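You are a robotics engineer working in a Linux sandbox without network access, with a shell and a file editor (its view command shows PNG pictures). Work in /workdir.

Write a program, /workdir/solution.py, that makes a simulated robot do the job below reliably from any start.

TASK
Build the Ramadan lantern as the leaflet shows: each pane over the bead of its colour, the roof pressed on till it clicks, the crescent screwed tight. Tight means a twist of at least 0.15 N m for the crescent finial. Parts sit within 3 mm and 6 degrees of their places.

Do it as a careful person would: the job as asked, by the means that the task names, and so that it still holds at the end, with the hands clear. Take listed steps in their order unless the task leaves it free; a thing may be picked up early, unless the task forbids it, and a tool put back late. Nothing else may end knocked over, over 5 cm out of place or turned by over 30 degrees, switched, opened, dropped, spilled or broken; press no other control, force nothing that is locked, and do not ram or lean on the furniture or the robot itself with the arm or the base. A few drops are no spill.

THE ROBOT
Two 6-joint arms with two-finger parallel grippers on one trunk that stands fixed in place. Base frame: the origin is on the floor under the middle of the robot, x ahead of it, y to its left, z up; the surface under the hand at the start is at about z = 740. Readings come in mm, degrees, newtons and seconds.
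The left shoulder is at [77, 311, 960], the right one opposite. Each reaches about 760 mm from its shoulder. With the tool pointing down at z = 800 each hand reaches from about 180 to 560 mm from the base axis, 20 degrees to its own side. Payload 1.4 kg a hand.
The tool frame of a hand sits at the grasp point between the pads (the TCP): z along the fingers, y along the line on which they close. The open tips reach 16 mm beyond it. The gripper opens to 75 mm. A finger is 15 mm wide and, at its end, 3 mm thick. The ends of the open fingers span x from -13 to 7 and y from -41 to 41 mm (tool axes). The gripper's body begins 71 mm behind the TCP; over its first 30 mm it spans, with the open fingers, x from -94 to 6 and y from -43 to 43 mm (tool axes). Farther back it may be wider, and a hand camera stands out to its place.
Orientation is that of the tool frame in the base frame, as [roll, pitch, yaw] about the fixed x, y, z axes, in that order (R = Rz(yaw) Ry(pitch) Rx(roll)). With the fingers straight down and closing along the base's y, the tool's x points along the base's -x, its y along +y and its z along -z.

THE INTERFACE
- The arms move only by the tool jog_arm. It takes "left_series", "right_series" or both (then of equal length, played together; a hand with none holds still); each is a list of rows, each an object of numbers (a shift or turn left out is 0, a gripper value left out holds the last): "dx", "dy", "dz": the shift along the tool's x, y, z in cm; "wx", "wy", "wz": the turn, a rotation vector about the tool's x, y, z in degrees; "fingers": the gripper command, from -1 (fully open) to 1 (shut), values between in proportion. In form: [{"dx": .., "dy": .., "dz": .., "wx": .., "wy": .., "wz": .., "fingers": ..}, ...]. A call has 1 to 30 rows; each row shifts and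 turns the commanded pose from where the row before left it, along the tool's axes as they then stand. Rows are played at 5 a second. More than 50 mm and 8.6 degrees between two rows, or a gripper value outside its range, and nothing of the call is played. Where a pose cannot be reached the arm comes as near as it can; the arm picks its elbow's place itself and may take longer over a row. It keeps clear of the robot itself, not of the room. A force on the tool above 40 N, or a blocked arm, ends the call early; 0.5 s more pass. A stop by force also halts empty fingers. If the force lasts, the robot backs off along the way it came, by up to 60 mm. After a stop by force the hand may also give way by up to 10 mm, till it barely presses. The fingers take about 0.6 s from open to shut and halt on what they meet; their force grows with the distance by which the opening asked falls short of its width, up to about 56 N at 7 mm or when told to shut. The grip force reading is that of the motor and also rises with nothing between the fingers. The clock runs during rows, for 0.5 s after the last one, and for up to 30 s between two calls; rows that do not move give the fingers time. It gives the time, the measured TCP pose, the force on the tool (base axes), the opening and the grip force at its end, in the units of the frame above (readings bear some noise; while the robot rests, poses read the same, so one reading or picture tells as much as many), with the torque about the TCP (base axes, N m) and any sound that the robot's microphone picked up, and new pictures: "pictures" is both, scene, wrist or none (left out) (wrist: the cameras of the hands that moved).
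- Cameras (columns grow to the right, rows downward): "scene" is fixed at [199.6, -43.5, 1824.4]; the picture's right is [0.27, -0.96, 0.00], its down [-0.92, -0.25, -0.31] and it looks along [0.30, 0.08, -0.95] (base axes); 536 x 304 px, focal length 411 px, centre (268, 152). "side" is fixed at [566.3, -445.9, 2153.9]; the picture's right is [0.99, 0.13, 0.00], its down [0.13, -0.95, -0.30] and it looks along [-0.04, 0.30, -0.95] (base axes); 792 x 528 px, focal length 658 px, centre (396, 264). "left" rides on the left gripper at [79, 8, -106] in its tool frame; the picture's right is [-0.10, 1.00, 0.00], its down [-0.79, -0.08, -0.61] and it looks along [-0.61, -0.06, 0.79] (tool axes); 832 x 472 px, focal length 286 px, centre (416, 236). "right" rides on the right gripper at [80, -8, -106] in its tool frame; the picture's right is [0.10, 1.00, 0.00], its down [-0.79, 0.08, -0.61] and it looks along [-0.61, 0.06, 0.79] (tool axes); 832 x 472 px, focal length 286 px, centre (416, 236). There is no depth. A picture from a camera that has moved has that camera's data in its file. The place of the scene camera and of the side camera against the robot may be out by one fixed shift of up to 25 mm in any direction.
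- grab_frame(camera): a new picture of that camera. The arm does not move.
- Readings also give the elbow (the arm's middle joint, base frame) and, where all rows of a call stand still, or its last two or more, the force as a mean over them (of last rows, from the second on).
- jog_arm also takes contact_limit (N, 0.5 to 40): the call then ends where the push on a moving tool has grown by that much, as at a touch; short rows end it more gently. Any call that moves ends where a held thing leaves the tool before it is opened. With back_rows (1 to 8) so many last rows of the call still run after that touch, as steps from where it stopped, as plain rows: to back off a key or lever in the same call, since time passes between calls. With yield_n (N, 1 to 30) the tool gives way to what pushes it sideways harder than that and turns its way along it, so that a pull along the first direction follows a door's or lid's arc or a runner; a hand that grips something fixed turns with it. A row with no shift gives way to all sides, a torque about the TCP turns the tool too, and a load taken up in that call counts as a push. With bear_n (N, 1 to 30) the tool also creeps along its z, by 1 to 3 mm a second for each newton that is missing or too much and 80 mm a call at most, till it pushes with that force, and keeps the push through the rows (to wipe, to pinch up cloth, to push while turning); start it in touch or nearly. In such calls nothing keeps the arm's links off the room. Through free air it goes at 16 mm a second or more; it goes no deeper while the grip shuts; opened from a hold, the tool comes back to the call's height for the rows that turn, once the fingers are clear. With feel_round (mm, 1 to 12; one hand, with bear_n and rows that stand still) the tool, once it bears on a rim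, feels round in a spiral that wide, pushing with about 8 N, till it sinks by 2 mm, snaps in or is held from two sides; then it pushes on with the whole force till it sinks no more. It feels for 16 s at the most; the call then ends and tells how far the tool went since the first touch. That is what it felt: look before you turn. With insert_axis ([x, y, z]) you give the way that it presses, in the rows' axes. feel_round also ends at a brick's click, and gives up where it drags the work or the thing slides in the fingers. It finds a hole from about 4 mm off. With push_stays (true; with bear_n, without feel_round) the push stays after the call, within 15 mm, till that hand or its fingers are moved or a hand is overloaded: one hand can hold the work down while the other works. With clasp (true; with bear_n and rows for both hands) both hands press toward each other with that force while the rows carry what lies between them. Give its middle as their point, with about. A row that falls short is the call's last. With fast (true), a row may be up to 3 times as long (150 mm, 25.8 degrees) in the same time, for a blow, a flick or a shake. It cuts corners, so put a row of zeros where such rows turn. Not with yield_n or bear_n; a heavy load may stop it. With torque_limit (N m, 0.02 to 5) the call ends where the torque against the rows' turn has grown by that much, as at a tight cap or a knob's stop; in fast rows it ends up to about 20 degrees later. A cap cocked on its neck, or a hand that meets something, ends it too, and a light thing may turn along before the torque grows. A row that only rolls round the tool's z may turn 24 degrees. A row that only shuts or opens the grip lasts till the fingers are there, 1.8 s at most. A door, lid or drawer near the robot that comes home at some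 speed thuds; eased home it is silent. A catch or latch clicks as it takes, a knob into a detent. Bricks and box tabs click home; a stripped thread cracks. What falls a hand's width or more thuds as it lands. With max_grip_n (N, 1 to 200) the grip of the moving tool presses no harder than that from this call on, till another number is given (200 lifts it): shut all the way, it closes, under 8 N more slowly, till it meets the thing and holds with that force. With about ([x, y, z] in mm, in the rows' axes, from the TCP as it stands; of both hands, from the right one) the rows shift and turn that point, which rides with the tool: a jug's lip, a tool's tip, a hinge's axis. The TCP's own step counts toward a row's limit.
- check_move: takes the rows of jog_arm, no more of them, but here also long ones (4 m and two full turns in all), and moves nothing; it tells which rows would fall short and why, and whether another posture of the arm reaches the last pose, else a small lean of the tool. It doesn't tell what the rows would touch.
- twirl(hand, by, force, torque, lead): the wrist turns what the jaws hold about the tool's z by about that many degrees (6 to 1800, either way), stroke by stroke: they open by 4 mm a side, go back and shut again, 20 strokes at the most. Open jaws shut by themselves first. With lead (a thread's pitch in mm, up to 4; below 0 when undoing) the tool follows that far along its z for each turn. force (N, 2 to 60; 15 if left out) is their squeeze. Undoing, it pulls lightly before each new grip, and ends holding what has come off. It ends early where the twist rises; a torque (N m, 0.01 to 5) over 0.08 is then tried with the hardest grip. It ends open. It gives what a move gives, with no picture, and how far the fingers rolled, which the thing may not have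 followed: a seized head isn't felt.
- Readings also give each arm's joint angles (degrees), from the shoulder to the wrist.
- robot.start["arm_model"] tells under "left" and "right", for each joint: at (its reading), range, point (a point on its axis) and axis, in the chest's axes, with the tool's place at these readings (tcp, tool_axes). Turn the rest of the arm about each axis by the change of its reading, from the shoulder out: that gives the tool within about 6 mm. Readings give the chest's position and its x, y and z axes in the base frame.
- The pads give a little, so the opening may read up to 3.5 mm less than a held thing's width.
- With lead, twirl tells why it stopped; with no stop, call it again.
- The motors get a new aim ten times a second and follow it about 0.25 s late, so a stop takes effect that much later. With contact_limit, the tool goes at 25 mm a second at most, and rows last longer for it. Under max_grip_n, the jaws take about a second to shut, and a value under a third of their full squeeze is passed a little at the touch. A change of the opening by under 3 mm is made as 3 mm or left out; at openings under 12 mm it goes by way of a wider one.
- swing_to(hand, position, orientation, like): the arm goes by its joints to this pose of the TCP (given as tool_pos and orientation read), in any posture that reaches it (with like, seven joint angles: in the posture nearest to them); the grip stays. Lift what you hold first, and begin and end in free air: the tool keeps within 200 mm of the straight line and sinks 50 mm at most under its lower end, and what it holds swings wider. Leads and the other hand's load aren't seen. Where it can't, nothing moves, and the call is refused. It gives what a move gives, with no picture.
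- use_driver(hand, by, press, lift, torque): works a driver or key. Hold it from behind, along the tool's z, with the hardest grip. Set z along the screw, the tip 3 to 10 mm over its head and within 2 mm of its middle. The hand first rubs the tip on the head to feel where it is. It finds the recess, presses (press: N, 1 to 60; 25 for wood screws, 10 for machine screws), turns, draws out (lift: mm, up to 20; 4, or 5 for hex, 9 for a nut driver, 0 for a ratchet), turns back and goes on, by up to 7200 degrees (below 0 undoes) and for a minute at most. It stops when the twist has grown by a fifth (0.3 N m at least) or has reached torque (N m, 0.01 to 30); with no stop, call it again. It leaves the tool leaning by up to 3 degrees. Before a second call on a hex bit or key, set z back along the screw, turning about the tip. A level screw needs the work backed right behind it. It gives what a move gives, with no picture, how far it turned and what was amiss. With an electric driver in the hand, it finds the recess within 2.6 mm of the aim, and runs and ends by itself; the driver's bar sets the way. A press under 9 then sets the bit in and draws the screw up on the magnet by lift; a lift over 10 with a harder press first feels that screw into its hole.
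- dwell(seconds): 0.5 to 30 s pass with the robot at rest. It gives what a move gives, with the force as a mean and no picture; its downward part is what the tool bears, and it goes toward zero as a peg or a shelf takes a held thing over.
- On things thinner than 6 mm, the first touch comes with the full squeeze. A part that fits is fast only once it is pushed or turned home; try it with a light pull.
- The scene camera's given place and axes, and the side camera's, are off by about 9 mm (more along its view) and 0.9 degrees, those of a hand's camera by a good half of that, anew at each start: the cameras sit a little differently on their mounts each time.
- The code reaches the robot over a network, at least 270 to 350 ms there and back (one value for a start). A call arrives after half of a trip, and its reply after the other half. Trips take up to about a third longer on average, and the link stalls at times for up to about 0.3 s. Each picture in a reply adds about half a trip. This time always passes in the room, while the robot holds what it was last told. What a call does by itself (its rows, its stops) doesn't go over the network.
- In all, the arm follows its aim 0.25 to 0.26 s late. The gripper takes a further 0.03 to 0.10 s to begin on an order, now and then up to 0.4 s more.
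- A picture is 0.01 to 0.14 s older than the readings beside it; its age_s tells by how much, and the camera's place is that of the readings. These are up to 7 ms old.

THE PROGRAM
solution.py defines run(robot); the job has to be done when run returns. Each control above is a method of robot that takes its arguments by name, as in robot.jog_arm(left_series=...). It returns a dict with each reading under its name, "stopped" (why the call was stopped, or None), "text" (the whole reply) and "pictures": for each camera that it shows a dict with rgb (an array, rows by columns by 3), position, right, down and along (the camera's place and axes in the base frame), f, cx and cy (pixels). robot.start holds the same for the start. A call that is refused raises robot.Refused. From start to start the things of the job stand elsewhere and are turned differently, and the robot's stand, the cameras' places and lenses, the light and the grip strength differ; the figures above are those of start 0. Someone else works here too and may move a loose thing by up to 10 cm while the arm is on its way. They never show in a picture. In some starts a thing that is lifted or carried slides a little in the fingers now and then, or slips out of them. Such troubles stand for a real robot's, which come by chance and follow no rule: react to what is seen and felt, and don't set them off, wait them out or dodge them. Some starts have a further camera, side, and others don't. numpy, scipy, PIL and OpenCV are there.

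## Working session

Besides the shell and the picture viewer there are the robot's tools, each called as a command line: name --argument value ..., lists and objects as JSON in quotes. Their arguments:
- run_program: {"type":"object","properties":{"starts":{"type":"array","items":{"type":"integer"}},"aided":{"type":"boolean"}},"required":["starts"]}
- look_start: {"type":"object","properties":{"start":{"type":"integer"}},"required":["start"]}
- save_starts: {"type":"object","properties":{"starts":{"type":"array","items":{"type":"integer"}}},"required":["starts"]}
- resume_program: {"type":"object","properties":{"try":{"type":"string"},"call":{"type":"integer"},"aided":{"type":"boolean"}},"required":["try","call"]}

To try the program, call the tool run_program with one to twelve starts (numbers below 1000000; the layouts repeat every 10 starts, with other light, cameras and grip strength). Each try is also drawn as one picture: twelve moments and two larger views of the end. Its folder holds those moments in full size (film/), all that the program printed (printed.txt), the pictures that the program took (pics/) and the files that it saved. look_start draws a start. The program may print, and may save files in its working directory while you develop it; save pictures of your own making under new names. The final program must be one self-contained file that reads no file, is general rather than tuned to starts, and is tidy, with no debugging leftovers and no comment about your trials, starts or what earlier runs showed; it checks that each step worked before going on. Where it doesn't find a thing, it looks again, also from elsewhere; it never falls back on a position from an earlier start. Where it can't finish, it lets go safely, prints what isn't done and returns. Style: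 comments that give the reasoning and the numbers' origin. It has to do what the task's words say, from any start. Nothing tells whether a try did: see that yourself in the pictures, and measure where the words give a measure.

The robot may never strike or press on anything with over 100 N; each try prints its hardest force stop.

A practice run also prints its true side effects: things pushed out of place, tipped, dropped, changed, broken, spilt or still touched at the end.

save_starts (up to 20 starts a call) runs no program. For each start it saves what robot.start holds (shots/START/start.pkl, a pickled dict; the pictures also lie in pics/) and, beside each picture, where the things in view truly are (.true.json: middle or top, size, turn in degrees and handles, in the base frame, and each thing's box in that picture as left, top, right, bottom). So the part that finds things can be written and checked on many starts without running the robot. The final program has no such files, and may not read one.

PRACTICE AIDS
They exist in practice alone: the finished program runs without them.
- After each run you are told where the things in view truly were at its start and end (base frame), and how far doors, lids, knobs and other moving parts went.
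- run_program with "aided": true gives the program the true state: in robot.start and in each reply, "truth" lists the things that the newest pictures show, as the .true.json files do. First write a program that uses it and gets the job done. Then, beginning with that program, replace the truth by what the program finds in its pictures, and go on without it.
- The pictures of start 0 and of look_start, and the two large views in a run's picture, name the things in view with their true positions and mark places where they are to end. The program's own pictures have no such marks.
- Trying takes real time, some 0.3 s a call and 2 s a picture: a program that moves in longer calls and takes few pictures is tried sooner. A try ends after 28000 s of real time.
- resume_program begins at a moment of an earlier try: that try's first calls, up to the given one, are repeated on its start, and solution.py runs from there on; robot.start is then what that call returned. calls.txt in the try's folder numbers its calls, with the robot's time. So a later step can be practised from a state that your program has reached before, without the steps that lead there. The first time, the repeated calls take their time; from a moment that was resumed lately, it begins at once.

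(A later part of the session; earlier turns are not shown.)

```bash
cd /workdir/dev; sed -n 1,420p src/e_job.py
```

```text
# ---------------------------------------------------------------- the parts

ROUND = tuple(range(0, 360, 15))


def stances(shape, height, yaws=(0,), tilts=(0,), rolls=(0,)):
    """Poses of a shape with its middle over the origin, so high above the table."""
    return [shift(0, 0, TABLE + height) @ rz(yaw) @ ry(tilt) @ rz(roll) @ shift(*-shape.middle)
            for yaw in yaws for tilt in tilts for roll in rolls]


@dataclass(eq=False)
class Part:
    shape: Shape
    side: int               # 1 or -1: whether it is looked for on the left or on the right first
    rests: list             # (shape as it shows, stances, doubt): first as it is laid out, then as it may fall
    grips: tuple            # the TCP's height on it, best first
    width: float            # what the fingers read on it
    opening: float
    force: float
    pitches: tuple          # of the tool against its axis, as suit it best; 180 is straight down
    tilts: tuple            # in which it can be set down
    entry: float            # its foot's height in the lantern where it first has to fit
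    sure: float = 0.65      # the least score of a fit that is trusted; the plainer the shape, the more it needs
    bite: float = 9         # how far below that it is surely in
    fence: float = 0        # the height in the lantern that the fingertips must stay above
    slide: float = 0        # from how high above its seat it is guided well enough to slide down by itself
    turns: tuple = ROUND    # about its axis, that leave it the same
    sides: tuple = ROUND    # from which it can be gripped


# The boards are 12 thick. Loose parts lie on them, beside them or across an edge, so they are sought at half that.
LOOSE = (8, 8, 8, 20, 20, 25)
CANDLE_PART = Part(CANDLE, 1, [(HELD_UP_CANDLE, stances(CANDLE, 55), (8, 8, 8, 4, 4, 1)),
                               (CANDLE, stances(CANDLE, 16, ROUND, (90,)) + stances(CANDLE, 30, ROUND[::2], (65,)), LOOSE)],
                   grips=(76,), width=19.5, opening=44, force=15, pitches=(160,), tilts=(0, 90, -90), entry=46, sure=0.75, slide=12)
# A pane is taken by the upper corners of its rim, which stand over the posts till it is three quarters in.
PANE_PARTS = {colour: Part(pane, 1, [(RACKED_PANES[colour], stances(pane, 63, range(0, 180, 12)), (8, 8, 8, 4, 4, 8)),
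                                     (pane, stances(pane, 8, ROUND, (90,), (90,)) + stances(pane, 30, ROUND, (65,), (90,))
                                      + stances(pane, 48, ROUND, (35,), (90,)), LOOSE)],
                           grips=(96, 84), width=51, opening=68, force=20, pitches=(155,), tilts=(90, -90), entry=POST_TOP, sure=0.6,
                           fence=POST_TOP + 3, slide=78, turns=(0, 180), sides=(90, 270)) for colour, pane in PANES.items()}
ROOF_PART = Part(ROOF, -1, [(ROOF, stances(ROOF, 65, range(0, 60, 8)), (15, 15, 15, 8, 8, 8)),
                            (ROOF, stances(ROOF, 32, ROUND, (118,), (0, 30)), LOOSE)],
                 grips=(58,), width=46.5, opening=70, force=200, pitches=(165,), tilts=(0, 118, -118), entry=POST_TOP, bite=5, turns=ROUND[::4])
DOME_PART = Part(DOME, -1, [(DOME, stances(DOME, 29) + stances(DOME, 29, ROUND[::3], (21,)), (8, 8, 8, 12, 12, 1)),
                            (DOME, stances(DOME, 31, ROUND[::2], (86, 140)) + stances(DOME, 27, tilts=(180,)), (8, 8, 8, 20, 20, 1))],
                 grips=(19,), width=55.5, opening=75, force=25, pitches=(150,), tilts=(0, 86, -86), entry=ROOF_SEAT + STUD_TIP)
FINIAL_PART = Part(FINIAL, -1, [(FINIAL, stances(FINIAL, 15, range(0, 360, 20), (90, 112), (0, 55, 90, 125)), LOOSE),
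                                (FINIAL, stances(FINIAL, 33, ROUND[:12:2]), LOOSE)],
                   grips=(8,), width=23.6, opening=46, force=40, pitches=(110, 250), tilts=(0, 90, -90), entry=ROOF_SEAT + STUD_TIP)


# ---------------------------------------------------------------- the job

CLUTTER = TABLE + 130  # nothing that is laid out stands higher than the frame's posts
RAILS = TABLE + 32     # the top of the panes' rack
# Where the left arm looks for things; the right arm's places mirror them. The table stands between two walls,
# so none of them takes the wrist farther out than the hands are at the start.
STATIONS = ((490, 330), (520, 400), (500, 150), (320, 220), (350, 380), (590, 300), (420, 0))
# Here, with one face toward the left shoulder, that arm reaches all six faces and both arms reach the crescent.
WORKPLACE = shift(303, 18, TABLE) @ rz(40)
LIFT, HOVER = 35, 20  # clear of the rack's slots, which are 20 deep; and over the place where a part enters
SECOND_AIMS = ((0, 0), (0, 0), (1.6, 0), (-1.6, 0), (0, 1.4), (0, -1.4), (3, 0), (-3, 0))


def outlook(target, distance, azimuth, elevation):
    """The tool pose whose camera sees a point from so far, in the part of its picture that the fingers leave free."""
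    return shift(*target) @ rz(azimuth) @ ry(90 + elevation) @ shift(0, 0, -distance) @ ry(17) @ shift(-80, 0, 106)


def higher(T, rise):
    return shift(0, 0, rise) @ T


def end_over(part, pose):
    return pose @ about(part.shape.middle, ry(180))


class Job:
    def __init__(self, robot):
        self.left, self.right = Arm(robot, 'left'), Arm(robot, 'right')
        self.arm = self.right            # the one at work; the other is parked, unless it watches
        self.watch = None                # then this turns what it sees into the terms of the one at work
        self.lantern = copy.copy(FRAME)  # grows as parts are put on
        self.top = POST_TOP
        self.frame = None                # where the lantern stands
        self.stand = 0                   # counts its moves
        self.beads = np.zeros((3, 3))    # how often each pair of faces showed each colour
        self.last_place = None           # where the part in work was last known to be
        self.dice = np.random.default_rng(0)
        self.spilt = set()               # the kinds of which one may have fallen
        self.lay = None                  # how it lay when it was taken
        self.blind = False               # whether it hides the lantern from the hand that holds it
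        self.neighbours = []             # (shape, pose) of what stands near a fallen part

    # -- getting about

    def raised(self, T, height):
        """T with hand and load above a height, drawn back and tipped as far as the arm needs to reach that."""
        arm, points = self.arm, self.arm.points()
        if apply(T, points)[:, 2].min() > height:
            return T
        outward, q, ways = unit([*(T[:2, 3] - arm.base[:2]), 0]), arm.joints_of(T)[0], []
        for eased in (1, 0.85, 0.7, 0.4):  # a wrist near its limits is straightened on the way
            start = axes(*arm.pose_of(q * [1, 1, 1, 1, eased, eased])[:3, :3].T, T[:3, 3])
            for back, tip in itertools.product((0, 40, 80, 130), (0, 10, -15, 20, -30, 30, 45)):
                way = shift(*-outward * back) @ about(T[:3, 3], turn(*np.cross(outward, UP) * tip)) @ start
                ways.append(higher(way, height - apply(way, points)[:, 2].min()))
                if arm.room(ways[-1]) > 4:
                    return ways[-1]
        return max(ways, key=arm.room)

    def travel(self, target, **options):
        """Goes up, across and down to a pose."""
        height = CLUTTER
        if self.frame is not None:
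            line = np.linspace(self.arm.tool[:2, 3], target[:2, 3], 20)
            if np.linalg.norm(line - self.frame[:2, 3], axis=1).min() < 220:  # the hand reaches 130 about its TCP
                height = max(height, TABLE + self.top)
        self.arm.go(self.raised(self.arm.tool, height + 18), self.raised(target, height + 18), target, **options)

    def park(self):
        self.travel(shift(260, 1.2 * self.arm.base[1], 1030) @ ry(160))

    @property
    def other(self):
        return self.right if self.arm is self.left else self.left

    def use(self, arm):
        """Changes arms. Each sees the lantern up to 2 cm from where the other does, so the new one looks for itself."""
        if arm is not self.arm:
            self.park()
            self.arm = arm
            if self.frame is not None:
                self.get_bearings()

    def gap(self, T, points=BULK):
        """How near the hand's body at T, and further points of the tool, come to the lantern and the neighbours."""
        gaps = [np.inf]
        for shape, pose in self.neighbours + [(self.lantern, self.frame)] * (self.frame is not None):
            seen = inverse(pose) @ T
            if norm((T - pose)[:2, 3]) < 300:
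                gaps += [shape.gaps(apply(seen, points)).min(), BODY.gaps(apply(inverse(seen), shape.points())).min()]
        return min(gaps)

    def view(self):
        """The newest picture of the work; a part in the fingers is measured in it."""
        arm = self.arm
        if self.watch is None:
            view = arm.view()
        else:
            self.other.reply['pictures'] = None
            view = self.other.view()
            view.camera = self.watch @ view.camera
            view.blockers = [(shape, self.watch @ T) for shape, T in view.blockers] + [(hand_shape(arm.width), arm.tool)]
        if arm.part:
            self.measure_load(view)
            view.blockers.append((arm.part.shape, arm.tool @ arm.held))
        return view

    def measure_load(self, view):
        """Finds the part in the fingers. It may have slid down, or swung about the line of the grip."""
        arm, tool, dice = self.arm, self.arm.tool, np.random.default_rng(0)

        def fit(T):
            return view.fit(arm.part.shape, T, 4, (2, 1.5, 2, 2, 5, 3), pivot=inverse(T) @ tool)

        best = first = fit(tool @ arm.gripped)
        if first.score < min(0.93, arm.hold_score - 0.04):
            scatter = (3, 0, 3, 0, 8, 0) if self.watch is None else (7, 7, 5, 2, 6, 2)
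            fits = [fit(higher(tool @ step(dice.normal(0, 1, 6) * scatter) @ arm.gripped, -slid))
                    for slid in (-5, 0, 6, 12, 18) * 12]
            found = best_fit(f for f in fits if f.count > 0.8 * first.count)
            if found.score > max(0.5, first.score + 0.03):
                arm.gripped = inverse(tool) @ found.pose
                best = fit(found.pose)
            arm.hold_score = max(best.score, 0.6)
        if best.score > 0.5:
            arm.held = inverse(tool) @ best.pose
        log('held', best.score, best.count, best is first, amounts(arm.held @ inverse(arm.gripped)))

    def look_at(self, point, distance, azimuth=0.0, elevation=55):
        """Takes a picture of a point, as nearly from the side asked as reach and the things about allow."""
        arm, points = self.arm, self.arm.points()
        changes = sorted(itertools.product((0, 30, 60, 100, 150), (0, -12, 12, -24, 24, 35), (0, 0.3, 0.6, 1)),
                         key=lambda change: change[0] / 60 + abs(change[1]) / 12 + change[2] * (abs(azimuth) + 1) / 20)
        for farther, steeper, less in changes:
            T = outlook(point, distance + farther, heading(point - arm.base) + azimuth * (1 - less), elevation + steeper)
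            if arm.part:  # the load fills the picture's middle
                T = T @ shift(0, 0.4 * distance * arm.left, 0)
            if arm.room(T) > 6 and apply(T, points)[:, 2].min() > CLUTTER + 10 and self.gap(T, points) > 30:
                self.travel(T, width=None if arm.part else 6, pictures='wrist')
                return self.view()
        return None

    # -- the frame

    def level(self, T):
        """A seen pose of the lantern stood upright on the table. Its top, where the work is, keeps its place."""
        return shift(*apply(T, self.top * UP)[:2], TABLE) @ rz(heading(T[:, 0]))

    def find_lantern(self, view, guess, radius=120):
        """The lantern in a picture: at the guess, or else wherever it has been moved within the radius."""
        fit = view.refit(self.lantern, guess, (8, 8, 8, 2, 2, 3), good=0.72, tries=4)
        if fit.score < 0.72 or fit.count < 100:
            poses = view.search(self.lantern, stances(FRAME, POST_TOP / 2, range(0, 60, 6)), guess[:2, 3], radius)
            fits = [view.fit(self.lantern, T, 6, (20, 20, 20, 5, 5, 6)) for T in poses]
            found = best_fit(f for f in fits if f.count > 150 and angle(f.pose[:3, 2], UP) < 10)
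            if found.score > max(0.64, fit.score + 0.05):
                # Its edges look the same every 60 degrees; beads and panes tell the faces apart.
                turns = [found.pose @ rz(a) for a in range(0, 360, 60)]
                pose = max(turns, key=lambda T: view.colours(self.lantern, T).sum() - angle(T[:3, 0], guess[:3, 0]) / 90)
                fit = view.fit(self.lantern, pose, 1.5)
        log('lantern', fit.score, fit.count, '' if fit.pose is None else show(fit.pose))
        if fit.score < (0.6 if fit.count >= 100 else 0.85) or fit.count < 50:  # a few edges have to fit all the better
            return NO_FIT
        if self.frame is not None and norm(fit.pose[:2, 3] - self.frame[:2, 3]) > 25:
            self.moved()
        self.frame = self.level(fit.pose)
        return fit

    def follow_lantern(self, view):
        """The lantern's pose as a near picture shows it. With little of it in view, its last place counts for much."""
        fit = view.fit(self.lantern, self.frame, 4, (3.5, 3.5, 2.5, 0.8, 0.8, 1.5), pivot=shift(0, 0, self.top))
        log('follow', fit.score, fit.count, '' if fit.pose is None else show(fit.pose))
        if fit.count < 100:
            return fit.pose if fit.score > 0.65 else self.frame
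        if fit.score < 0.65:
            stand, fit = self.stand, self.find_lantern(view, self.frame)
            if fit.pose is None:
                self.seek_lantern()
            if fit.pose is None or stand != self.stand:
                raise Failed('the lantern is not where it was')
        self.frame = self.level(fit.pose)
        return fit.pose

    def moved(self):
        self.stand += 1
        self.beads[:] = 0

    def seek_lantern(self):
        """Looks for the lantern from well above, first where it last stood, then all over the table's middle."""
        places = [] if self.frame is None else [self.frame[:2, 3]]
        for place in places + [(490, -50), (380, -50), (480, -200), (480, 120), (330, -150), (580, -50)]:
            point = np.array([*place, TABLE + 60])
            view = self.look_at(point, 380, 0, 50)
            guess = shift(*place, TABLE) if self.frame is None else self.frame
            if view and self.find_lantern(view, guess, 200).score > 0.64:
                return
        raise Failed('the lantern frame was not found')

    def sight(self, azimuth, elevation, distance):
        """One more view of the frame, to learn the arm's errors and the beads' colours."""
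        arm, view = self.arm, self.look_at(apply(self.frame, FRAME.middle), distance, azimuth, elevation)
        fit = self.find_lantern(view, self.frame) if view else NO_FIT
        if fit.pose is None:
            return self.seek_lantern()
        view.blockers.append((self.lantern, fit.pose))
        for face, colour in itertools.product(range(6), range(3)):
            self.beads[face % 3, colour] += view.share(bead(GLASS[colour]), fit.pose @ rz(60 * face))
        seen = inverse(view.camera) @ fit.pose
        arm.calibrate(seen, fit.info, self.stand)
        self.frame = self.level(arm.tool @ arm.mount @ seen)
        log('errors', arm.errors, show(arm.tool @ arm.mount @ seen))

    def get_bearings(self):
        """Looks at the lantern; an arm needs three different views before its errors are known."""
        for view in ((0, 50, 320), (45 * self.arm.left, 45, 280), (-40 * self.arm.left, 60, 280))[:max(1, 3 - len(self.arm.sightings))]:
            self.sight(*view)

    def astray(self):
        """How far the frame stands from the workplace, and the turn that it lacks."""
        return norm((WORKPLACE - self.frame)[:3, 3]), wrap(heading(WORKPLACE[:, 0]) - heading(self.frame[:, 0]), 60)

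    def plan_pull(self, arm):
        """The merit of an arm's best grasp on a post, that grasp, and how far toward the workplace it can pull.

        The fingers close across one face, between its outer lip and the next face's inner one. That is
        the post's narrowest width, 15, so it does not twist in them.
        """
        pull, options = (WORKPLACE - self.frame)[:3, 3], []
        for face, x, way, pitch in itertools.product(range(0, 360, 60), (27, -27), (0, 180), range(125, 171, 5)):
            grasp = rz(face) @ shift(x, 49.5, 112) @ rz(way) @ ry(pitch)
            T = self.frame @ grasp
            taking = min(arm.room(T), arm.room(higher(T, 45)), 12)
            if taking > 0:
                taking = min(taking, self.gap(T))
                cost = 0.1 * angle(pull, T[:3, 3] - apply(self.frame, 112 * UP)) + 0.1 * angle(T[:3, 2], -UP)
                for share in (1, 0.4):
                    goal = shift(*share * pull) @ self.frame @ rz(share * self.astray()[1])
                    merit = min(taking, arm.room(goal @ grasp))
                    options.append((merit - 30 * (merit < 2) - cost - 12 * (1 - share), grasp, goal))
        return max(options, key=lambda option: option[0], default=(-np.inf, None, None))

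    def draw_frame(self):
        """Pulls the frame by a post toward the workplace, with the arm that suits it better."""
        free = [arm for arm in (self.arm, self.other) if not arm.part]
        self.use(max(free, key=lambda arm: self.plan_pull(arm)[0] + 5 * (arm is self.arm)))
        arm = self.arm
        merit, grasp, goal = self.plan_pull(arm)
        log('merit', merit, arm.side)
        if grasp is None:
            raise Failed('the frame stands out of reach')
        self.travel(higher(self.frame @ grasp, 45), width=42, pictures='wrist')
        target = self.follow_lantern(self.view()) @ grasp
        arm.go(higher(target, 35), pace=0.4)
        arm.settle(ZERO, target[:3, 3] + 35 * UP, 2)
        arm.go(target, pace=0.3)
        arm.hold(width=0, max_grip_n=200)
        try:
            if not 11 < arm.width < 19:
                raise Failed('the post was missed')
            held, end = inverse(arm.tool) @ self.frame, goal @ inverse(self.frame) @ arm.tool
            # Pulled flat, so high up, it would tip; an upward pull takes load off its leading edge.
            arm.go(higher(arm.tool, 12), higher(end, 12), pace=0.34)
            arm.go(end, pace=0.2)
            self.frame = self.level(arm.tool @ held)
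        finally:
            self.moved()
            arm.let_go(42)
            arm.go(higher(arm.tool, 45))

    def bring_frame(self):
        for leeway in (1, 1, 1, 1.5, 2):
            if (np.abs(self.astray()) < leeway * np.array([20, 12])).all():
                return
            with self.retrying('bringing the frame near'):
                self.draw_frame()
            self.get_bearings()

    def set_up_frame(self):
        """Finds the frame, brings it in reach and returns the first of the two opposite faces for each colour."""
        self.use(self.right)
        self.seek_lantern()
        self.get_bearings()
        self.bring_frame()
        self.use(self.right)
        for view in ((-60, 45, 280), (50, 65, 260), (10, 35, 300)):
            self.sight(*view)
        self.use(self.left)
        for view in ((20, 70, 230), (60, 45, 280), (-50, 65, 260), (0, 40, 280)):
            self.sight(*view)
            totals = sorted((self.beads[order, range(3)].sum(), order) for order in itertools.permutations(range(3)))
            if totals[-1][0] > totals[-2][0] + 1.5:
                log('beads', self.beads.round(1).tolist())
                return dict(zip(GLASS, totals[-1][1]))
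        raise Failed('the beads could not be told apart')

    # -- finding a part

    def matches(self, view, rests, place, radius, known=None):
        """All fits of a part near a place, scored by edges and colour; known is a pose that it was seen in before."""
        for shape, poses, doubt in rests:
            starts = view.search(shape, poses, place, radius, 12)
            if known is not None and min(angle(T[:3, 2], known[:3, 2]) for T in poses) < 40:
                starts += [known, *view.search(shape, [shift(*-np.array(place)) @ known], place, radius, 1)]
            for fit in (view.fit(shape, T, 6, doubt) for T in starts):
                middle = apply(fit.pose, shape.middle) if fit.count >= 45 else None
                if middle is not None and TABLE - 25 < middle[2] < TABLE + 100 and norm((middle - self.frame[:3, 3])[:2]) > 70:
                    yield fit._replace(score=fit.score * min(1, view.share(shape, fit.pose) / 0.45) * min(1, fit.count / 70)
                                       - (known is not None) * max(0, norm(middle[:2] - place) - 25) / 100)

    def survey(self, views, middle):
        """Notes the parts that stand round a fallen one, so that the hand keeps clear of them."""
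        self.neighbours, middles = [], [middle]
        for view, part in itertools.product(views, (*PANE_PARTS.values(), CANDLE_PART, ROOF_PART, DOME_PART)):
            for fit in self.matches(view, part.rests[:1], middle[:2], 150):
                place = apply(fit.pose, part.shape.middle)
                if fit.score > part.sure and min(norm(place - other) for other in middles) > 20:
                    self.neighbours.append((part.shape, fit.pose))
                    middles.append(place)
        log('neighbours', [(shape.name, show(T)) for shape, T in self.neighbours])

    def spot(self, view, part, place, radius, fallen, known=None):
        """The part's best fit in a picture."""
        lantern = view.refit(self.lantern, self.frame, (12, 12, 12, 2, 2, 3), good=0.65, tries=6)
        view.blank(self.lantern, lantern.pose if lantern.score > 0.6 and lantern.count > 100 else self.frame)
        fits = list(self.matches(view, part.rests[:1 + fallen], place, radius, known))
        # Of two panes the nearer one comes first: it can be gripped more steeply, as the nearer face needs.
        good = [fit for fit in fits if fit.score > 0.8 and known is None and part.fence]
        if good:
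            nearest = min(norm(fit.pose[:3, 3] - self.arm.base) for fit in good)
            fits = [fit for fit in good if norm(fit.pose[:3, 3] - self.arm.base) < nearest + 20]
        fit = best_fit(fits)
        if fit.score > 0 and (part.fence or part is CANDLE_PART):
            fit = fit._replace(pose=self.right_way_up(view, part, fit.pose, known))
        log('spot', part.shape.name, fit.score, fit.count, '' if fit.pose is None else show(fit.pose))
        return fit

    def right_way_up(self, view, part, pose, known):
        """A pane's top is whichever end is higher; a fallen candle's is where the wick shows."""
        def merit(T):
            if part.fence or abs(T[2, 2]) > 0.9:
                return T[2, 2]
            wick = view.fit(WICK, T, 1.5, (0.5, 0.5, 0.5, 0.2, 0.2, 0.2))
            log('wick', wick.score, wick.count)
            return (wick.score if wick.count else 0.4) + (0 if known is None else 0.15 * T[:3, 2] @ known[:3, 2])

        return max(pose, end_over(part, pose), key=merit)

    def look_for(self, part, place, fallen):
        """Looks round a place from afar, and again from near by if something there is like the part."""
        far = self.look_at(np.array([*place, TABLE + 30]), 330)
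        fit = self.spot(far, part, place, 240, fallen) if far else NO_FIT
        if fit.score < part.sure - 0.15:
            return None
        middle = apply(fit.pose, part.shape.middle)
        near = self.look_at(middle, 220, 0, 60)
        if near:
            fit = self.spot(near, part, middle[:2], 60 * fallen, fallen, fit.pose)
        if fit.score < part.sure:
            return None
        if fallen:
            self.survey(filter(None, (near, far)), apply(fit.pose, part.shape.middle))
        return fit.pose

    def hunt(self, part):
```

```bash
cd /workdir/dev; sed -n 420,947p src/e_job.py | head -c 29000
```

```text
    def hunt(self, part):
        """Searches the table with one arm after the other. The one that finds the part in its reach stays at work."""
        side, seen = part.side, False
        if self.last_place is not None:
            side = self.last_place[1]
            self.spilt.add(part)
        for turn_round, arm in enumerate((self.left, self.right)[::1 if side > 0 else -1] * 2):
            self.use(arm)
            for place in [self.last_place] * (self.last_place is not None) + [(x, y * arm.left) for x, y in STATIONS]:
                pose = self.look_for(part, place, part in self.spilt or turn_round > 1)
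                if pose is not None:
                    if any(ease > 0 for ease, *_ in self.grasps(part, pose)):
                        return pose
                    self.last_place, seen = apply(pose, part.shape.middle)[:2], True
                    break
        raise Failed('it lies out of reach') if seen else Lost('it was not found')

    # -- choosing a grasp

    def release(self, part, seat, held):
        """How well the arm manages to put a part in a seat, and how far above the seat it lets go."""
        T, hand = self.frame @ seat @ inverse(held), np.r_[BULK, fingers(part.opening)[8:], fingers(part.width)[8:]]
        entering = self.arm.ease(higher(T, part.entry + HOVER - seat[2, 3]))
        least = max(0, part.fence - apply(seat @ inverse(held), fingers(part.width))[:, 2].min())
        for rise in np.arange(least, max(least, part.slide) + 1, 12):  # the less it slides, the better
            merit = min(entering, self.arm.ease(higher(T, rise)), 20 - 0.3 * (rise - least))
            if merit > 0:
                merit = min(merit, 2 * self.gap(higher(T, rise), hand) - 6)
            if merit > 3 or entering < 0:
                break
        return merit, rise

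    def best_turn(self, part, seat, held):
        """Of the turns in which the part fits its seat, the one that the arm manages best, and how well."""
        return max(((self.release(part, seat @ rz(a), held)[0], seat @ rz(a)) for a in part.turns), key=lambda entry: entry[0])

    def grasps(self, part, pose, like=None):
        """The grasps that the arm can make on a part where it lies: ease, cost, kind, the grasp in its axes, its pose."""
        yield from self.grasps_from_above(part, pose, like)
        if part.fence and pose[2, 2] < 0.5:  # either end of a lying pane may become its top
            yield from self.grasps_from_above(part, end_over(part, pose), like)

    def grasps_from_above(self, part, pose, like):
        arm, hand, shut = self.arm, np.r_[BULK, fingers(part.opening)], fingers(part.width)
        floor = apply(pose, part.shape.marks[:, 0])[:, 2].min()
        first = heading(pose[2]) if part.turns is ROUND else 0  # a round part can be gripped dead level
        for grip, side, pitch in itertools.product(part.grips, part.sides, range(50, 311, 5)):
            grasp = shift(0, 0, grip) @ rz(first + side) @ ry(pitch)
            T = pose @ grasp
            if T[2, 2] > -0.6:
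                continue
            # The tips reach 16 beyond the TCP, so on a low part the hand stays back.
            back = max(0, (floor + (0 if part.fence else 1.5) - apply(T, shut)[:, 2].min()) / -T[2, 2])
            T, grasp = T @ shift(0, 0, -back), grasp @ shift(0, 0, -back)
            if apply(T, BULK)[:, 2].min() < max(RAILS + 4, T[2, 3] + 10) or arm.room(T) < 2:
                continue
            if part.shape.gaps(apply(grasp, PAD)).min() > 2.5 or part.shape.gaps(apply(grasp, np.r_[BULK, shut[8:]])).min() < 0:
                continue
            gap = min(self.gap(higher(T, rise), hand) for rise in (0, 45, 90))
            cost = 0.15 * min(abs(pitch - best) for best in part.pitches) + 0.4 * back + 4 * part.grips.index(grip)
            cost += 0.6 * max(0, 18 - gap)  # things seen from another posture may be a centimetre off
            if like is not None:
                cost += 0.1 * min(30, norm(amounts(inverse(like) @ T)[3:]))
            if gap > 6:
                yield min(arm.ease(T), arm.ease(higher(T, 45))), cost, (grip, side % part.turns[1], pitch), grasp, pose

    def plan(self, part, pose, seat, placings, like=None):
        """The merit of the grasp that best suits both where a part lies and its seat, that grasp, and the part's pose.

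        Below zero it serves for taking only. placings keeps what was worked out for the seat.
        """
        options, best = self.grasps(part, pose, like), (-np.inf, None, pose)
        for taking, cost, key, grasp, pose in sorted(options, key=lambda option: option[1] - option[0]):
            if taking > 0 and 50 + taking - cost > best[0]:
                if key not in placings:
                    placings[key] = self.best_turn(part, seat, inverse(grasp))[0]
                merit = 50 + min(taking, placings[key]) - cost if placings[key] > 2 else taking - cost - 20
                best = max(best, (merit, grasp, pose), key=lambda entry: entry[0])
        return best

    # -- taking a part and laying it down

    def take(self, part, pose, seat):
        """Comes over the part, looks again from there, and lifts it."""
        arm, placings, target, gap = self.arm, {}, None, None
        for _ in range(6):
            merit, grasp, pose = self.plan(part, pose, seat, placings, target)
            if grasp is None:
                raise Failed('it lies out of reach')
            target = pose @ grasp
            off = amounts(inverse(arm.tool) @ higher(target, arm.tool[2, 3] - target[2, 3]))
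            log('plan', merit, angle(grasp[:3, 2], UP), off)
            if gap == 22 and norm(off[:3]) < 6 and norm(off[3:]) < 6:
                break
            if gap and norm(off[:3]) < 20 and norm(off[3:]) < 15:
                gap = 22
                arm.go(higher(target, max(gap, arm.tool[2, 3] - target[2, 3] - 8)), higher(target, gap), pace=0.5, pictures='wrist')
            else:
                gap = 45
                self.travel(higher(target, gap), width=part.opening, pictures='wrist')
            self.last_place = apply(pose, part.shape.middle)[:2]
            fit = self.spot(arm.view(), part, self.last_place, 0, True, pose)
            if fit.score < part.sure - 0.1:
                raise Failed('it is no longer where it was')
            pose = fit.pose
        arm.go(higher(target, 15), pace=0.3)
        arm.settle(ZERO, target[:3, 3] + 14 * UP, 1.5)
        held = self.reach_down(part, pose, target)
        arm.hold(width=0, max_grip_n=part.force)
        log('grip', arm.width, apply(held, part.grips[0] * UP))
        if abs(arm.width - part.width) > 4:
            arm.let_go(part.opening)
            raise Failed('the fingers missed it')
        arm.part, arm.hold_score, self.lay, self.blind = part, 1.0, pose, False
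        arm.held = arm.gripped = shift(0, -apply(held, part.grips[0] * UP)[1]) @ held  # the fingers centre it
        arm.go(higher(arm.tool, LIFT), pace=0.25)

    def reach_down(self, part, pose, target):
        """Lowers the open fingers round a part. Returns where that then lies in the tool's axes."""
        arm = self.arm
        # A part that lies is hardly higher than the error in height, so there the tips go on till they touch.
        low = apply(pose, part.shape.marks[:, 0])[:, 2].min() > apply(target, fingers(0))[:, 2].min() - 4
        extra = 8 * (low and part is not DOME_PART)
        short = arm.sink(ZERO, target[:3, 3] - extra * UP) - extra
        # A finger may have landed on a board's edge; close beside the part it gets past that.
        for aside in (0, 5, -5):
            if low and short > 5:
                arm.hold(width=part.width + 7)
                short = arm.sink(ZERO, apply(target, [0, aside, 0]) - extra * UP) - extra
        log('short', short, low)
        held = inverse(arm.tool) @ higher(pose, min(short, 4) * (extra > 0))
        if part.shape.gaps(apply(inverse(held), PAD)).min() > 6:
            raise Failed('something is in the way of the fingers')
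        if low and part.fence:  # a flat pane is only 3 thick
            arm.press(ZERO, -6 * UP)
        return held

    def layings(self, around, seat):
        """The ways to set the held part down on a free spot near a point, by how well it can then be taken for its seat."""
        arm, part, placings = self.arm, self.arm.part, {}
        view = self.look_at(around, 330, 0, 65) or self.view()
        view.blockers.append((self.lantern, self.frame))
        spots = [around + (x, y, 0) for x in range(-40, 121, 40) for y in range(-80, 121, 40)]
        spots = sorted((spot for spot in spots if spot[1] * around[1] > 0),
                       key=lambda spot: view.clutter(spot, 55) + norm(spot - around) / 2000)
        level_grip = rz(90 - heading(inverse(arm.held)[:, 1])) @ shift(*-part.shape.middle)
        for spot, tilt, yaw in itertools.product(spots[:4], part.tilts, ROUND[::2]):
            lay = rz(yaw) @ ry(tilt) @ level_grip
            pose = shift(*spot[:2], TABLE - apply(lay, part.shape.points())[:, 2].min()) @ lay
            T = pose @ inverse(arm.held)
            lowest = min(apply(T, BULK), key=lambda point: point[2])
            if min(arm.room(T), arm.room(higher(T, 45)), self.gap(T) - 15, lowest[2] - TABLE - 15) > 4:
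                clutter = view.clutter(spot, 55) + view.clutter([*lowest[:2], TABLE], 55)
                merit = self.plan(part, pose, seat, placings)[0]
                # A little chance keeps it from repeating a way that has not led on.
                yield merit - 60 * clutter + self.dice.normal(0, 3), merit, pose

    def lay_aside(self, seat):
        """Sets the part down so that it can be taken anew to suit its seat, if need be by the other arm.

        If there is no spot for that, it goes back where it came from.
        """
        arm, part, best = self.arm, self.arm.part, (0, -np.inf, self.lay)
        for x, y in ((320, 230), (440, -40))[:1 + (part.fence > 0 and self.lay[2, 2] < 0.9)]:
            if best[1] < 20:
                best = max(self.layings(np.array([x, y * arm.left, TABLE]), seat), key=lambda way: way[0], default=best)
        _, merit, pose = best
        log('aside', merit, show(pose))
        target = pose @ inverse(arm.held)
        self.travel(higher(target, 40))
        arm.go(higher(target, 16), pace=0.3)
        arm.sink(ZERO, target[:3, 3] - 20 * UP)
        self.last_place = apply(pose, part.shape.middle)[:2]
        arm.let_go(part.opening)
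        arm.go(higher(arm.tool, 45), pace=0.5)

    # -- putting a part in its place

    def post_watcher(self, part, seat):
        """Sets the other hand where its camera shows the part meet the lantern, from 35 degrees off a pane's face."""
        worker, frame, stand = self.arm, self.frame, self.stand
        self.use(self.other)
        over = higher(self.frame @ seat, part.entry - seat[2, 3] + HOVER)
        self.neighbours = [(part.shape, over), (BODY, over @ inverse(worker.held))]
        facing = heading(over[:, 1]) - heading(over[:3, 3] - self.arm.base)
        azimuth = min(wrap(facing + 35, 180), wrap(facing - 35, 180), key=abs) if part.fence else 0
        view = self.look_at(over[:3, 3], 300, azimuth, 35 if part.fence else 20)
        seen = self.find_lantern(view, self.frame).pose if view else None
        self.neighbours = []
        if seen is None or stand != self.stand:
            raise Failed('the lantern is not where it was')
        self.arm, self.frame, self.watch = worker, frame, frame @ inverse(seen)
        worker.hold_score = 1.0

    def end_watch(self):
        if self.watch is not None:
            worker, self.arm, self.watch = self.arm, self.other, None
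            try:
                self.park()
            finally:
                self.arm = worker

    def hover(self, part, seat):
        """Brings the part over its seat. Where hand and part hide the lantern, that is looked at from both sides first."""
        arm, rise = self.arm, part.entry - seat[2, 3] + HOVER
        # A pane that was picked up lying is held from the side, and the hand's camera then looks over the lantern.
        _, down, ahead = apply(inverse(arm.mount), arm.held[:3, 3])
        if self.blind or (-down > 0.58 * ahead and part.fence):
            self.post_watcher(part, seat)
        over, stand, tops = higher(self.frame @ seat, rise) @ inverse(arm.held), self.stand, []
        self.travel(over, pictures='wrist')
        view = self.view()
        if len(view.edges(self.lantern, self.frame)[0]) >= 110:
            return view

        def merit(offset):
            T = shift(*offset) @ over
            upper = view.edges(self.lantern, shift(*-offset) @ self.frame)[0][:, 2] > self.top - 110
            return upper.sum() - 0.6 * norm(offset) + 100 * min(0, arm.room(T) - 3, self.gap(T, arm.points()) - 12)

        for side in (0, 180):
            turns = heading(over[:, 1]) + side + np.arange(-75, 76, 25)
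            offset = max((apply(rz(a), [r, 0, z]) for a in turns for r in (40, 65, 90) for z in (3, 20)), key=merit)
            log('aside', merit(offset), offset)
            if merit(offset) > -50:
                arm.go(over, shift(*offset) @ over, pictures='wrist')
                if self.find_lantern(self.view(), self.frame).pose is not None:
                    tops.append(self.frame[:2, 3])
        if not tops or stand != self.stand or norm(tops[0] - tops[-1]) > 7:
            self.seek_lantern()
            self.blind = stand == self.stand
            raise Failed('the lantern is not where it was')
        self.frame = shift(*(tops[0] - tops[-1]) / 2) @ self.frame
        arm.go(higher(self.frame @ seat, rise) @ inverse(arm.held), pictures='wrist')
        return self.view()

    def enter(self, part, seat):
        """Looks and corrects till the part has gone in. Returns the seat's pose as this posture sees it."""
        arm, view, over = self.arm, self.hover(part, seat), part.entry - seat[2, 3]
        stops, touching, clear = [], False, 6
        for _ in range(20):
            place, foot = self.follow_lantern(view) @ seat, arm.held[:3, 3]
            error = amounts(inverse(place) @ arm.tool @ arm.held)
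            gap = error[2] - over
            log('enter', gap, error)
            # A picture gives the depth to 3 mm; against an earlier miss the arm's readings give it to 1.
            if touching and norm(error[:2]) < 4.5 and (gap < -0.6 * part.bite or arm.tool[2, 3] < max(stops) - 3.5):
                return place
            # After a miss the aim is varied, mostly along the camera's view, where one picture tells least.
            along = rz(heading(place[:3, 3] - view.camera[:3, 3]))
            aim = shift(*apply(along, [*SECOND_AIMS[len(stops) % len(SECOND_AIMS)], 0])) @ place @ shift(0, 0, over)
            crooked = norm(error[3:5] if part.turns is ROUND else error[3:]) > 2
            if touching or gap < 0:
                clear, touching = max(6, gap + 5), False
                arm.go(higher(arm.tool, clear - gap), aim @ shift(0, 0, clear) @ inverse(arm.held), pace=0.3, pictures='wrist')
            elif crooked or gap > clear + 6 or norm(error[:2]) > 6:
                arm.go(aim @ shift(0, 0, clear) @ inverse(arm.held), pace=0.36, pictures='wrist')
            else:
                arm.settle(foot, apply(aim, (clear - 2) * UP))
                short = arm.sink(foot, apply(aim, -part.bite * UP))
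                log('sunk', short, (inverse(aim) @ arm.tool @ arm.held)[:3, 3])
                stops, touching = stops + [arm.tool[2, 3]], True
            view = self.view()
        raise Failed('it would not go in')

    def put(self, part, seat):
        arm = self.arm
        place = self.enter(part, seat)
        end = place @ shift(0, 0, self.release(part, seat, arm.held)[1])
        if (arm.tool @ arm.held)[2, 3] - end[2, 3] > 10:
            arm.go(end @ shift(0, 0, 5) @ inverse(arm.held), pace=0.25)
        short = arm.sink(arm.held[:3, 3], end[:3, 3])
        log('down', short, amounts(inverse(end) @ arm.tool @ arm.held))
        # The roof rests up to 6 high on its catches. A pane that has strayed sideways is beside its grooves.
        if short > 6 + 2 * (part is ROOF_PART) or norm((end - arm.tool @ arm.held)[:2, 3]) > 6:
            arm.go(higher(end, part.entry - seat[2, 3] + 10) @ inverse(arm.held), pace=0.3)
            raise Failed('it stuck on its way down')
        if part is ROOF_PART:
            self.press_home()
        arm.let_go(part.opening)
        self.top = max(self.top, seat[2, 3] + 2 * part.shape.middle[2])
        # A hand that came from the side leaves that way; the others go straight up.
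        back = arm.tool @ shift(0, 0, -45)
        arm.go(back if arm.tool[2, 2] > -0.6 and arm.room(back) > 0 else higher(arm.tool, 30), pace=0.4)
        self.end_watch()

    def press_home(self):
        """Presses the roof on, ever harder, till it is heard to click; the robot stops itself at 40 N."""
        arm = self.arm
        foot = arm.held[:3, 3]
        for force in range(6, 40, 4):
            clicked = self.clicked()
            arm.press(foot, -force * UP)
            log('press', force, apply(arm.tool, foot), arm.reply[arm.side + '_ft_force'], arm.heard)
            if clicked:
                break
        arm.press(foot, ZERO)
        if not self.clicked():
            arm.go(higher(arm.tool, 20), pace=0.3)
            raise Failed('it did not click')

    def clicked(self):
        return any(sound in self.arm.heard for sound in ('snap', 'click'))

    def push_down(self, seat, rise):
        """Pushes a pane that hangs in its grooves home with the shut fingertips."""
        arm, top = self.arm, self.frame @ seat @ shift(0, 0, PANE_HEIGHT)
        T = max((top @ rz(side) @ ry(pitch) @ shift(0, 0, -16) for side in (90, 270) for pitch in range(150, 211, 10)),
                key=lambda T: min(arm.ease(T), arm.ease(higher(T, rise + 20)), self.gap(T)) + 20 * -T[2, 2])
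        self.travel(higher(T, rise + 20), width=0)
        arm.sink(16 * UP, top[:3, 3])
        arm.go(higher(T, rise + 20), pace=0.4)

    def inspect(self, part, seat, azimuth=0.0):
        """Looks at the part's seat from the side. Returns the part's pose in the lantern, or None if it is not there."""
        # The roof hides the posts' tops, so the frame's foot has to be in its picture too.
        middle = apply(self.frame, 85 * UP) if part is ROOF_PART else apply(self.frame @ seat, part.shape.middle)
        facing = wrap(heading((self.frame @ seat)[:, 1]) - heading(middle - self.arm.base), 180)
        azimuth += 0.6 * facing if part.fence else 0
        bare, self.lantern = self.lantern, self.lantern.joined(part.shape, seat, edges=False)
        try:
            for more, distance in ((0, 220), (30, 260), (-30, 260)):
                view = self.look_at(middle, distance + 50 * (part is ROOF_PART), azimuth + more, 55 if seat[2, 3] < ROOF_SEAT else 30)
                frame = self.find_lantern(view, self.frame).pose if view else None
                if frame is None:
                    self.seek_lantern()
                    continue
                view.blockers.append((bare, frame))
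                yaws = range(0, 180, 20) if part is FINIAL_PART else (0,)
                fits = [view.fit(part.shape, frame @ higher(seat, rise) @ rz(yaw), 3, (1, 1, 4, 1, 1, 2 + 2 * len(yaws)))
                        for rise in (0, -6, 6, 14, 24, *range(34, 85 * (part.fence > 0), 10)) for yaw in yaws]
                fit = best_fit(fits)
                log('inspect', fit.score, fit.count, '' if fit.pose is None else (round(float(view.share(part.shape, fit.pose)), 2),
                    amounts(inverse(frame @ seat) @ fit.pose)))
                if fit.score > 0.5 and view.share(part.shape, fit.pose) > 0.3:
                    return inverse(frame) @ fit.pose
            return None
        finally:
            self.lantern = bare

    def seated(self, part, seat):
        """Whether pictures show the part down in its seat. If so, it counts as part of the lantern from now on."""
        for azimuth in (0, 20, -20, 40):
            found = self.inspect(part, seat, azimuth)
            if found is None:
                return False
            rise = found[2, 3] - seat[2, 3]
            if rise < 3.5 or part is FINIAL_PART:  # that one is still to be turned
                if part is not FINIAL_PART:
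                    self.lantern = self.lantern.joined(part.shape, seat, edges=part in (ROOF_PART, DOME_PART))
                return True
            if part.fence:
                with self.retrying('pushing the pane home'):
                    self.push_down(seat, rise)
        raise Lost('it stays too high')

    @contextlib.contextmanager
    def retrying(self, what):
        """Catches a failed try and backs the hand off, ready for the next one."""
        try:
            yield
        except Failed as trouble:
            print(f'{what}: {trouble}; trying again')
            arm = self.arm
            with contextlib.suppress(Failed):
                if arm.part:
                    arm.check_load()
                    if not arm.part:
                        self.last_place = arm.tool[:2, 3]
                arm.go(higher(arm.tool, 30), pace=0.4)
            with contextlib.suppress(Failed):
                self.end_watch()

    def mount(self, part, seats):
        """Fetches a part and puts it in the first of the seats that suits, till a picture shows it there.

        That seat is struck off the list.
        """
        self.last_place, self.neighbours = None, []
        for _ in range(10):
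            with self.retrying(part.shape.name):
                if self.top == POST_TOP and self.astray()[0] > 45:
                    self.bring_frame()
                if self.other.part:
                    self.use(self.other)
                if not self.arm.part:
                    pose = self.hunt(part)
                    self.take(part, pose, next((s for s in seats[:-1] if self.plan(part, pose, s, {})[0] > 0), seats[-1]))
                for choice, seat in enumerate(seats):
                    merit, turned = self.best_turn(part, seat, self.arm.held)
                    log('turn', merit, choice)
                    if merit >= 1:
                        break
                else:
                    self.lay_aside(seats[-1])
                    continue
                self.arm.heard = ''
                self.put(part, turned)
                self.last_place = self.frame[:2, 3]
                if not self.seated(part, turned):
                    raise Failed('it is not in its place')
                del seats[choice]
                return
        raise Lost('it could not be put in its place')

    # -- the crescent

    def screw(self, finial):
        """Turns the crescent down its thread by half turns, then tightens it. finial is its pose in the lantern."""
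        arm, centre, tilt = self.arm, apply(self.frame, NUT_GRIP * UP), 0
        ahead = heading(centre - arm.base)

        def grip(azimuth, rise=0.0):
            # Leaning by 13 degrees keeps the wrist in reach all the way round; higher up it has to lean more.
            return shift(*centre + rise * UP) @ rz(ahead) @ ry(-tilt) @ rz(azimuth) @ ry(167 - 0.3 * max(rise, 0))

        def sweep(end, rise=0.0):
            start = wrap(heading(arm.tool[:, 1]) - 90 - ahead)
            return [grip(azimuth, rise) for azimuth in np.linspace(start, end, 7)[1:]]

        tilt = np.clip(4 - arm.room(grip(90)), 0, 8)  # far out, the pads have to take up a slant
        self.travel(grip(0, 68), width=50, pictures='wrist')
        for rise in (30, 0):
            centre = apply(self.follow_lantern(self.view()), NUT_GRIP * UP)
            arm.go(grip(0, arm.tool[2, 3] - centre[2]), grip(0, rise), pace=0.36, pictures='wrist')
        # The fingers take the nut on both sides of the crescent's plate.
        azimuth = wrap(heading((self.frame @ finial)[:, 0]) - ahead, 180)
        try:
            for _ in range(24):
                azimuth += 180 * (azimuth < -75)
                arm.hold(width=50)
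                arm.go(*sweep(azimuth))
                arm.settle(ZERO, centre, 1.2)
                arm.hold(width=0, max_grip_n=40)
                if abs(arm.width - FINIAL_PART.width) > 4:
                    raise Failed('the fingers missed the nut')
                snug = arm.go(*sweep(-90, -3), torque_limit=0.15)
                log('stroke', snug, arm.width, arm.reply[arm.side + '_wrist_torque'], arm.reply[arm.side + '_ft_force'], arm.tool[:3, 3] - centre)
                if snug and self.tighten(centre):
                    return
                azimuth = wrap(heading(arm.tool[:, 1]) - 90 - ahead)
            raise Failed('it did not get tight')
        finally:
            arm.let_go(50)
            arm.go(*sweep(0), grip(0, 68), pace=0.7)

    def tighten(self, centre):
        """Turns on in small steps till the twist reads twice what is asked, as friction is in the reading too.

        The twist grows by 0.017 N m a degree, and the whole lantern turns along from 0.45 N m on.
        """
        arm, twists = self.arm, [0.0]
        for _ in range(14):
            aim = about(centre, rz(-2)) @ arm.aim
            if abs(arm.joints_of(aim)[0][5]) > JOINT_SPANS[5]:
                break
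            arm.play(arm.bridge(arm.joints_of(aim)[0], 3), max_grip_n=200)
            twists.append(arm.reply[arm.side + '_wrist_torque'][2])
            if min(twists[-2:]) > 0.32 or (len(twists) > 4 and max(twists) < 0.11):  # tight, or it was a false stop
                break
        log('twists', twists)
        arm.press(ZERO, ZERO)
        return sorted(twists)[-2:][0] > 0.24

    def screw_tight(self):
        """Screws the crescent on with the nearer arm, till it is tight and a picture shows it down on the dome."""
        tight = False
        for _ in range(6):
            with self.retrying('screwing the crescent'):
                self.use(min((self.left, self.right), key=lambda arm: norm(self.frame[:3, 3] - arm.base) - 25 * (arm is self.arm)))
                finial = self.inspect(FINIAL_PART, shift(0, 0, FINIAL_SEAT))
                if tight and finial is not None and finial[2, 3] < FINIAL_SEAT + 3:
                    return
                tight = False
                if finial is None:
                    self.mount(FINIAL_PART, [shift(0, 0, FINIAL_START)])
                    continue
                self.screw(finial)
                tight = True
        raise Lost('it could not be screwed tight')

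    # -- the leaflet

    def build(self, todo):
        """Works through the leaflet, striking each step off the list as it is done."""
        for arm in (self.right, self.left):
            arm.find_camera()
        self.use(self.left)
        for _ in range(3):
            with self.retrying('setting up the frame'):
                faces = self.set_up_frame()
                break
        else:
            raise Lost('the frame could not be set up')
        for colour, face in faces.items():
            for half in (0, 180):
                self.lantern = self.lantern.joined(bead(colour), rz(60 * face + half), edges=False)
        steps = [(CANDLE_PART, [shift(0, 0, FLOOR)]),
                 *((PANE_PARTS[colour], [rz(60 * face + half) @ shift(0, PANE_APOTHEM, FLOOR) for half in (0, 180)])
                   for colour, face in faces.items()),
                 (ROOF_PART, [shift(0, 0, ROOF_SEAT)]), (DOME_PART, [shift(0, 0, DOME_SEAT)]),
                 (FINIAL_PART, [shift(0, 0, FINIAL_START)])]
        for part, seats in steps:
            seats.sort(key=lambda seat: (self.frame @ seat)[0, 3])
            while seats:
                self.mount(part, seats)
                todo.pop(0)
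        self.screw_tight()
        todo.pop(0)

    def clear_away(self):
        """Sets down whatever is still held and takes the hand away."""
        with contextlib.suppress(Failed):
            if self.arm.part:
                self.lay_aside(shift(0, 0, FLOOR))
        with contextlib.suppress(Failed):
            self.park()


def run(robot):
    job = Job(robot)
    todo = ['candle', *(f'{colour} pane' for colour in GLASS for _ in range(2)), 'roof', 'dome', 'crescent', 'screwing']
    try:
        job.build(todo)
        print('The lantern is built.')
    except (Failed, Lost) as trouble:
        print(f'Stopped at the {todo[0]}: {trouble}. Not done: {", ".join(todo)}.')
    job.clear_away()
```

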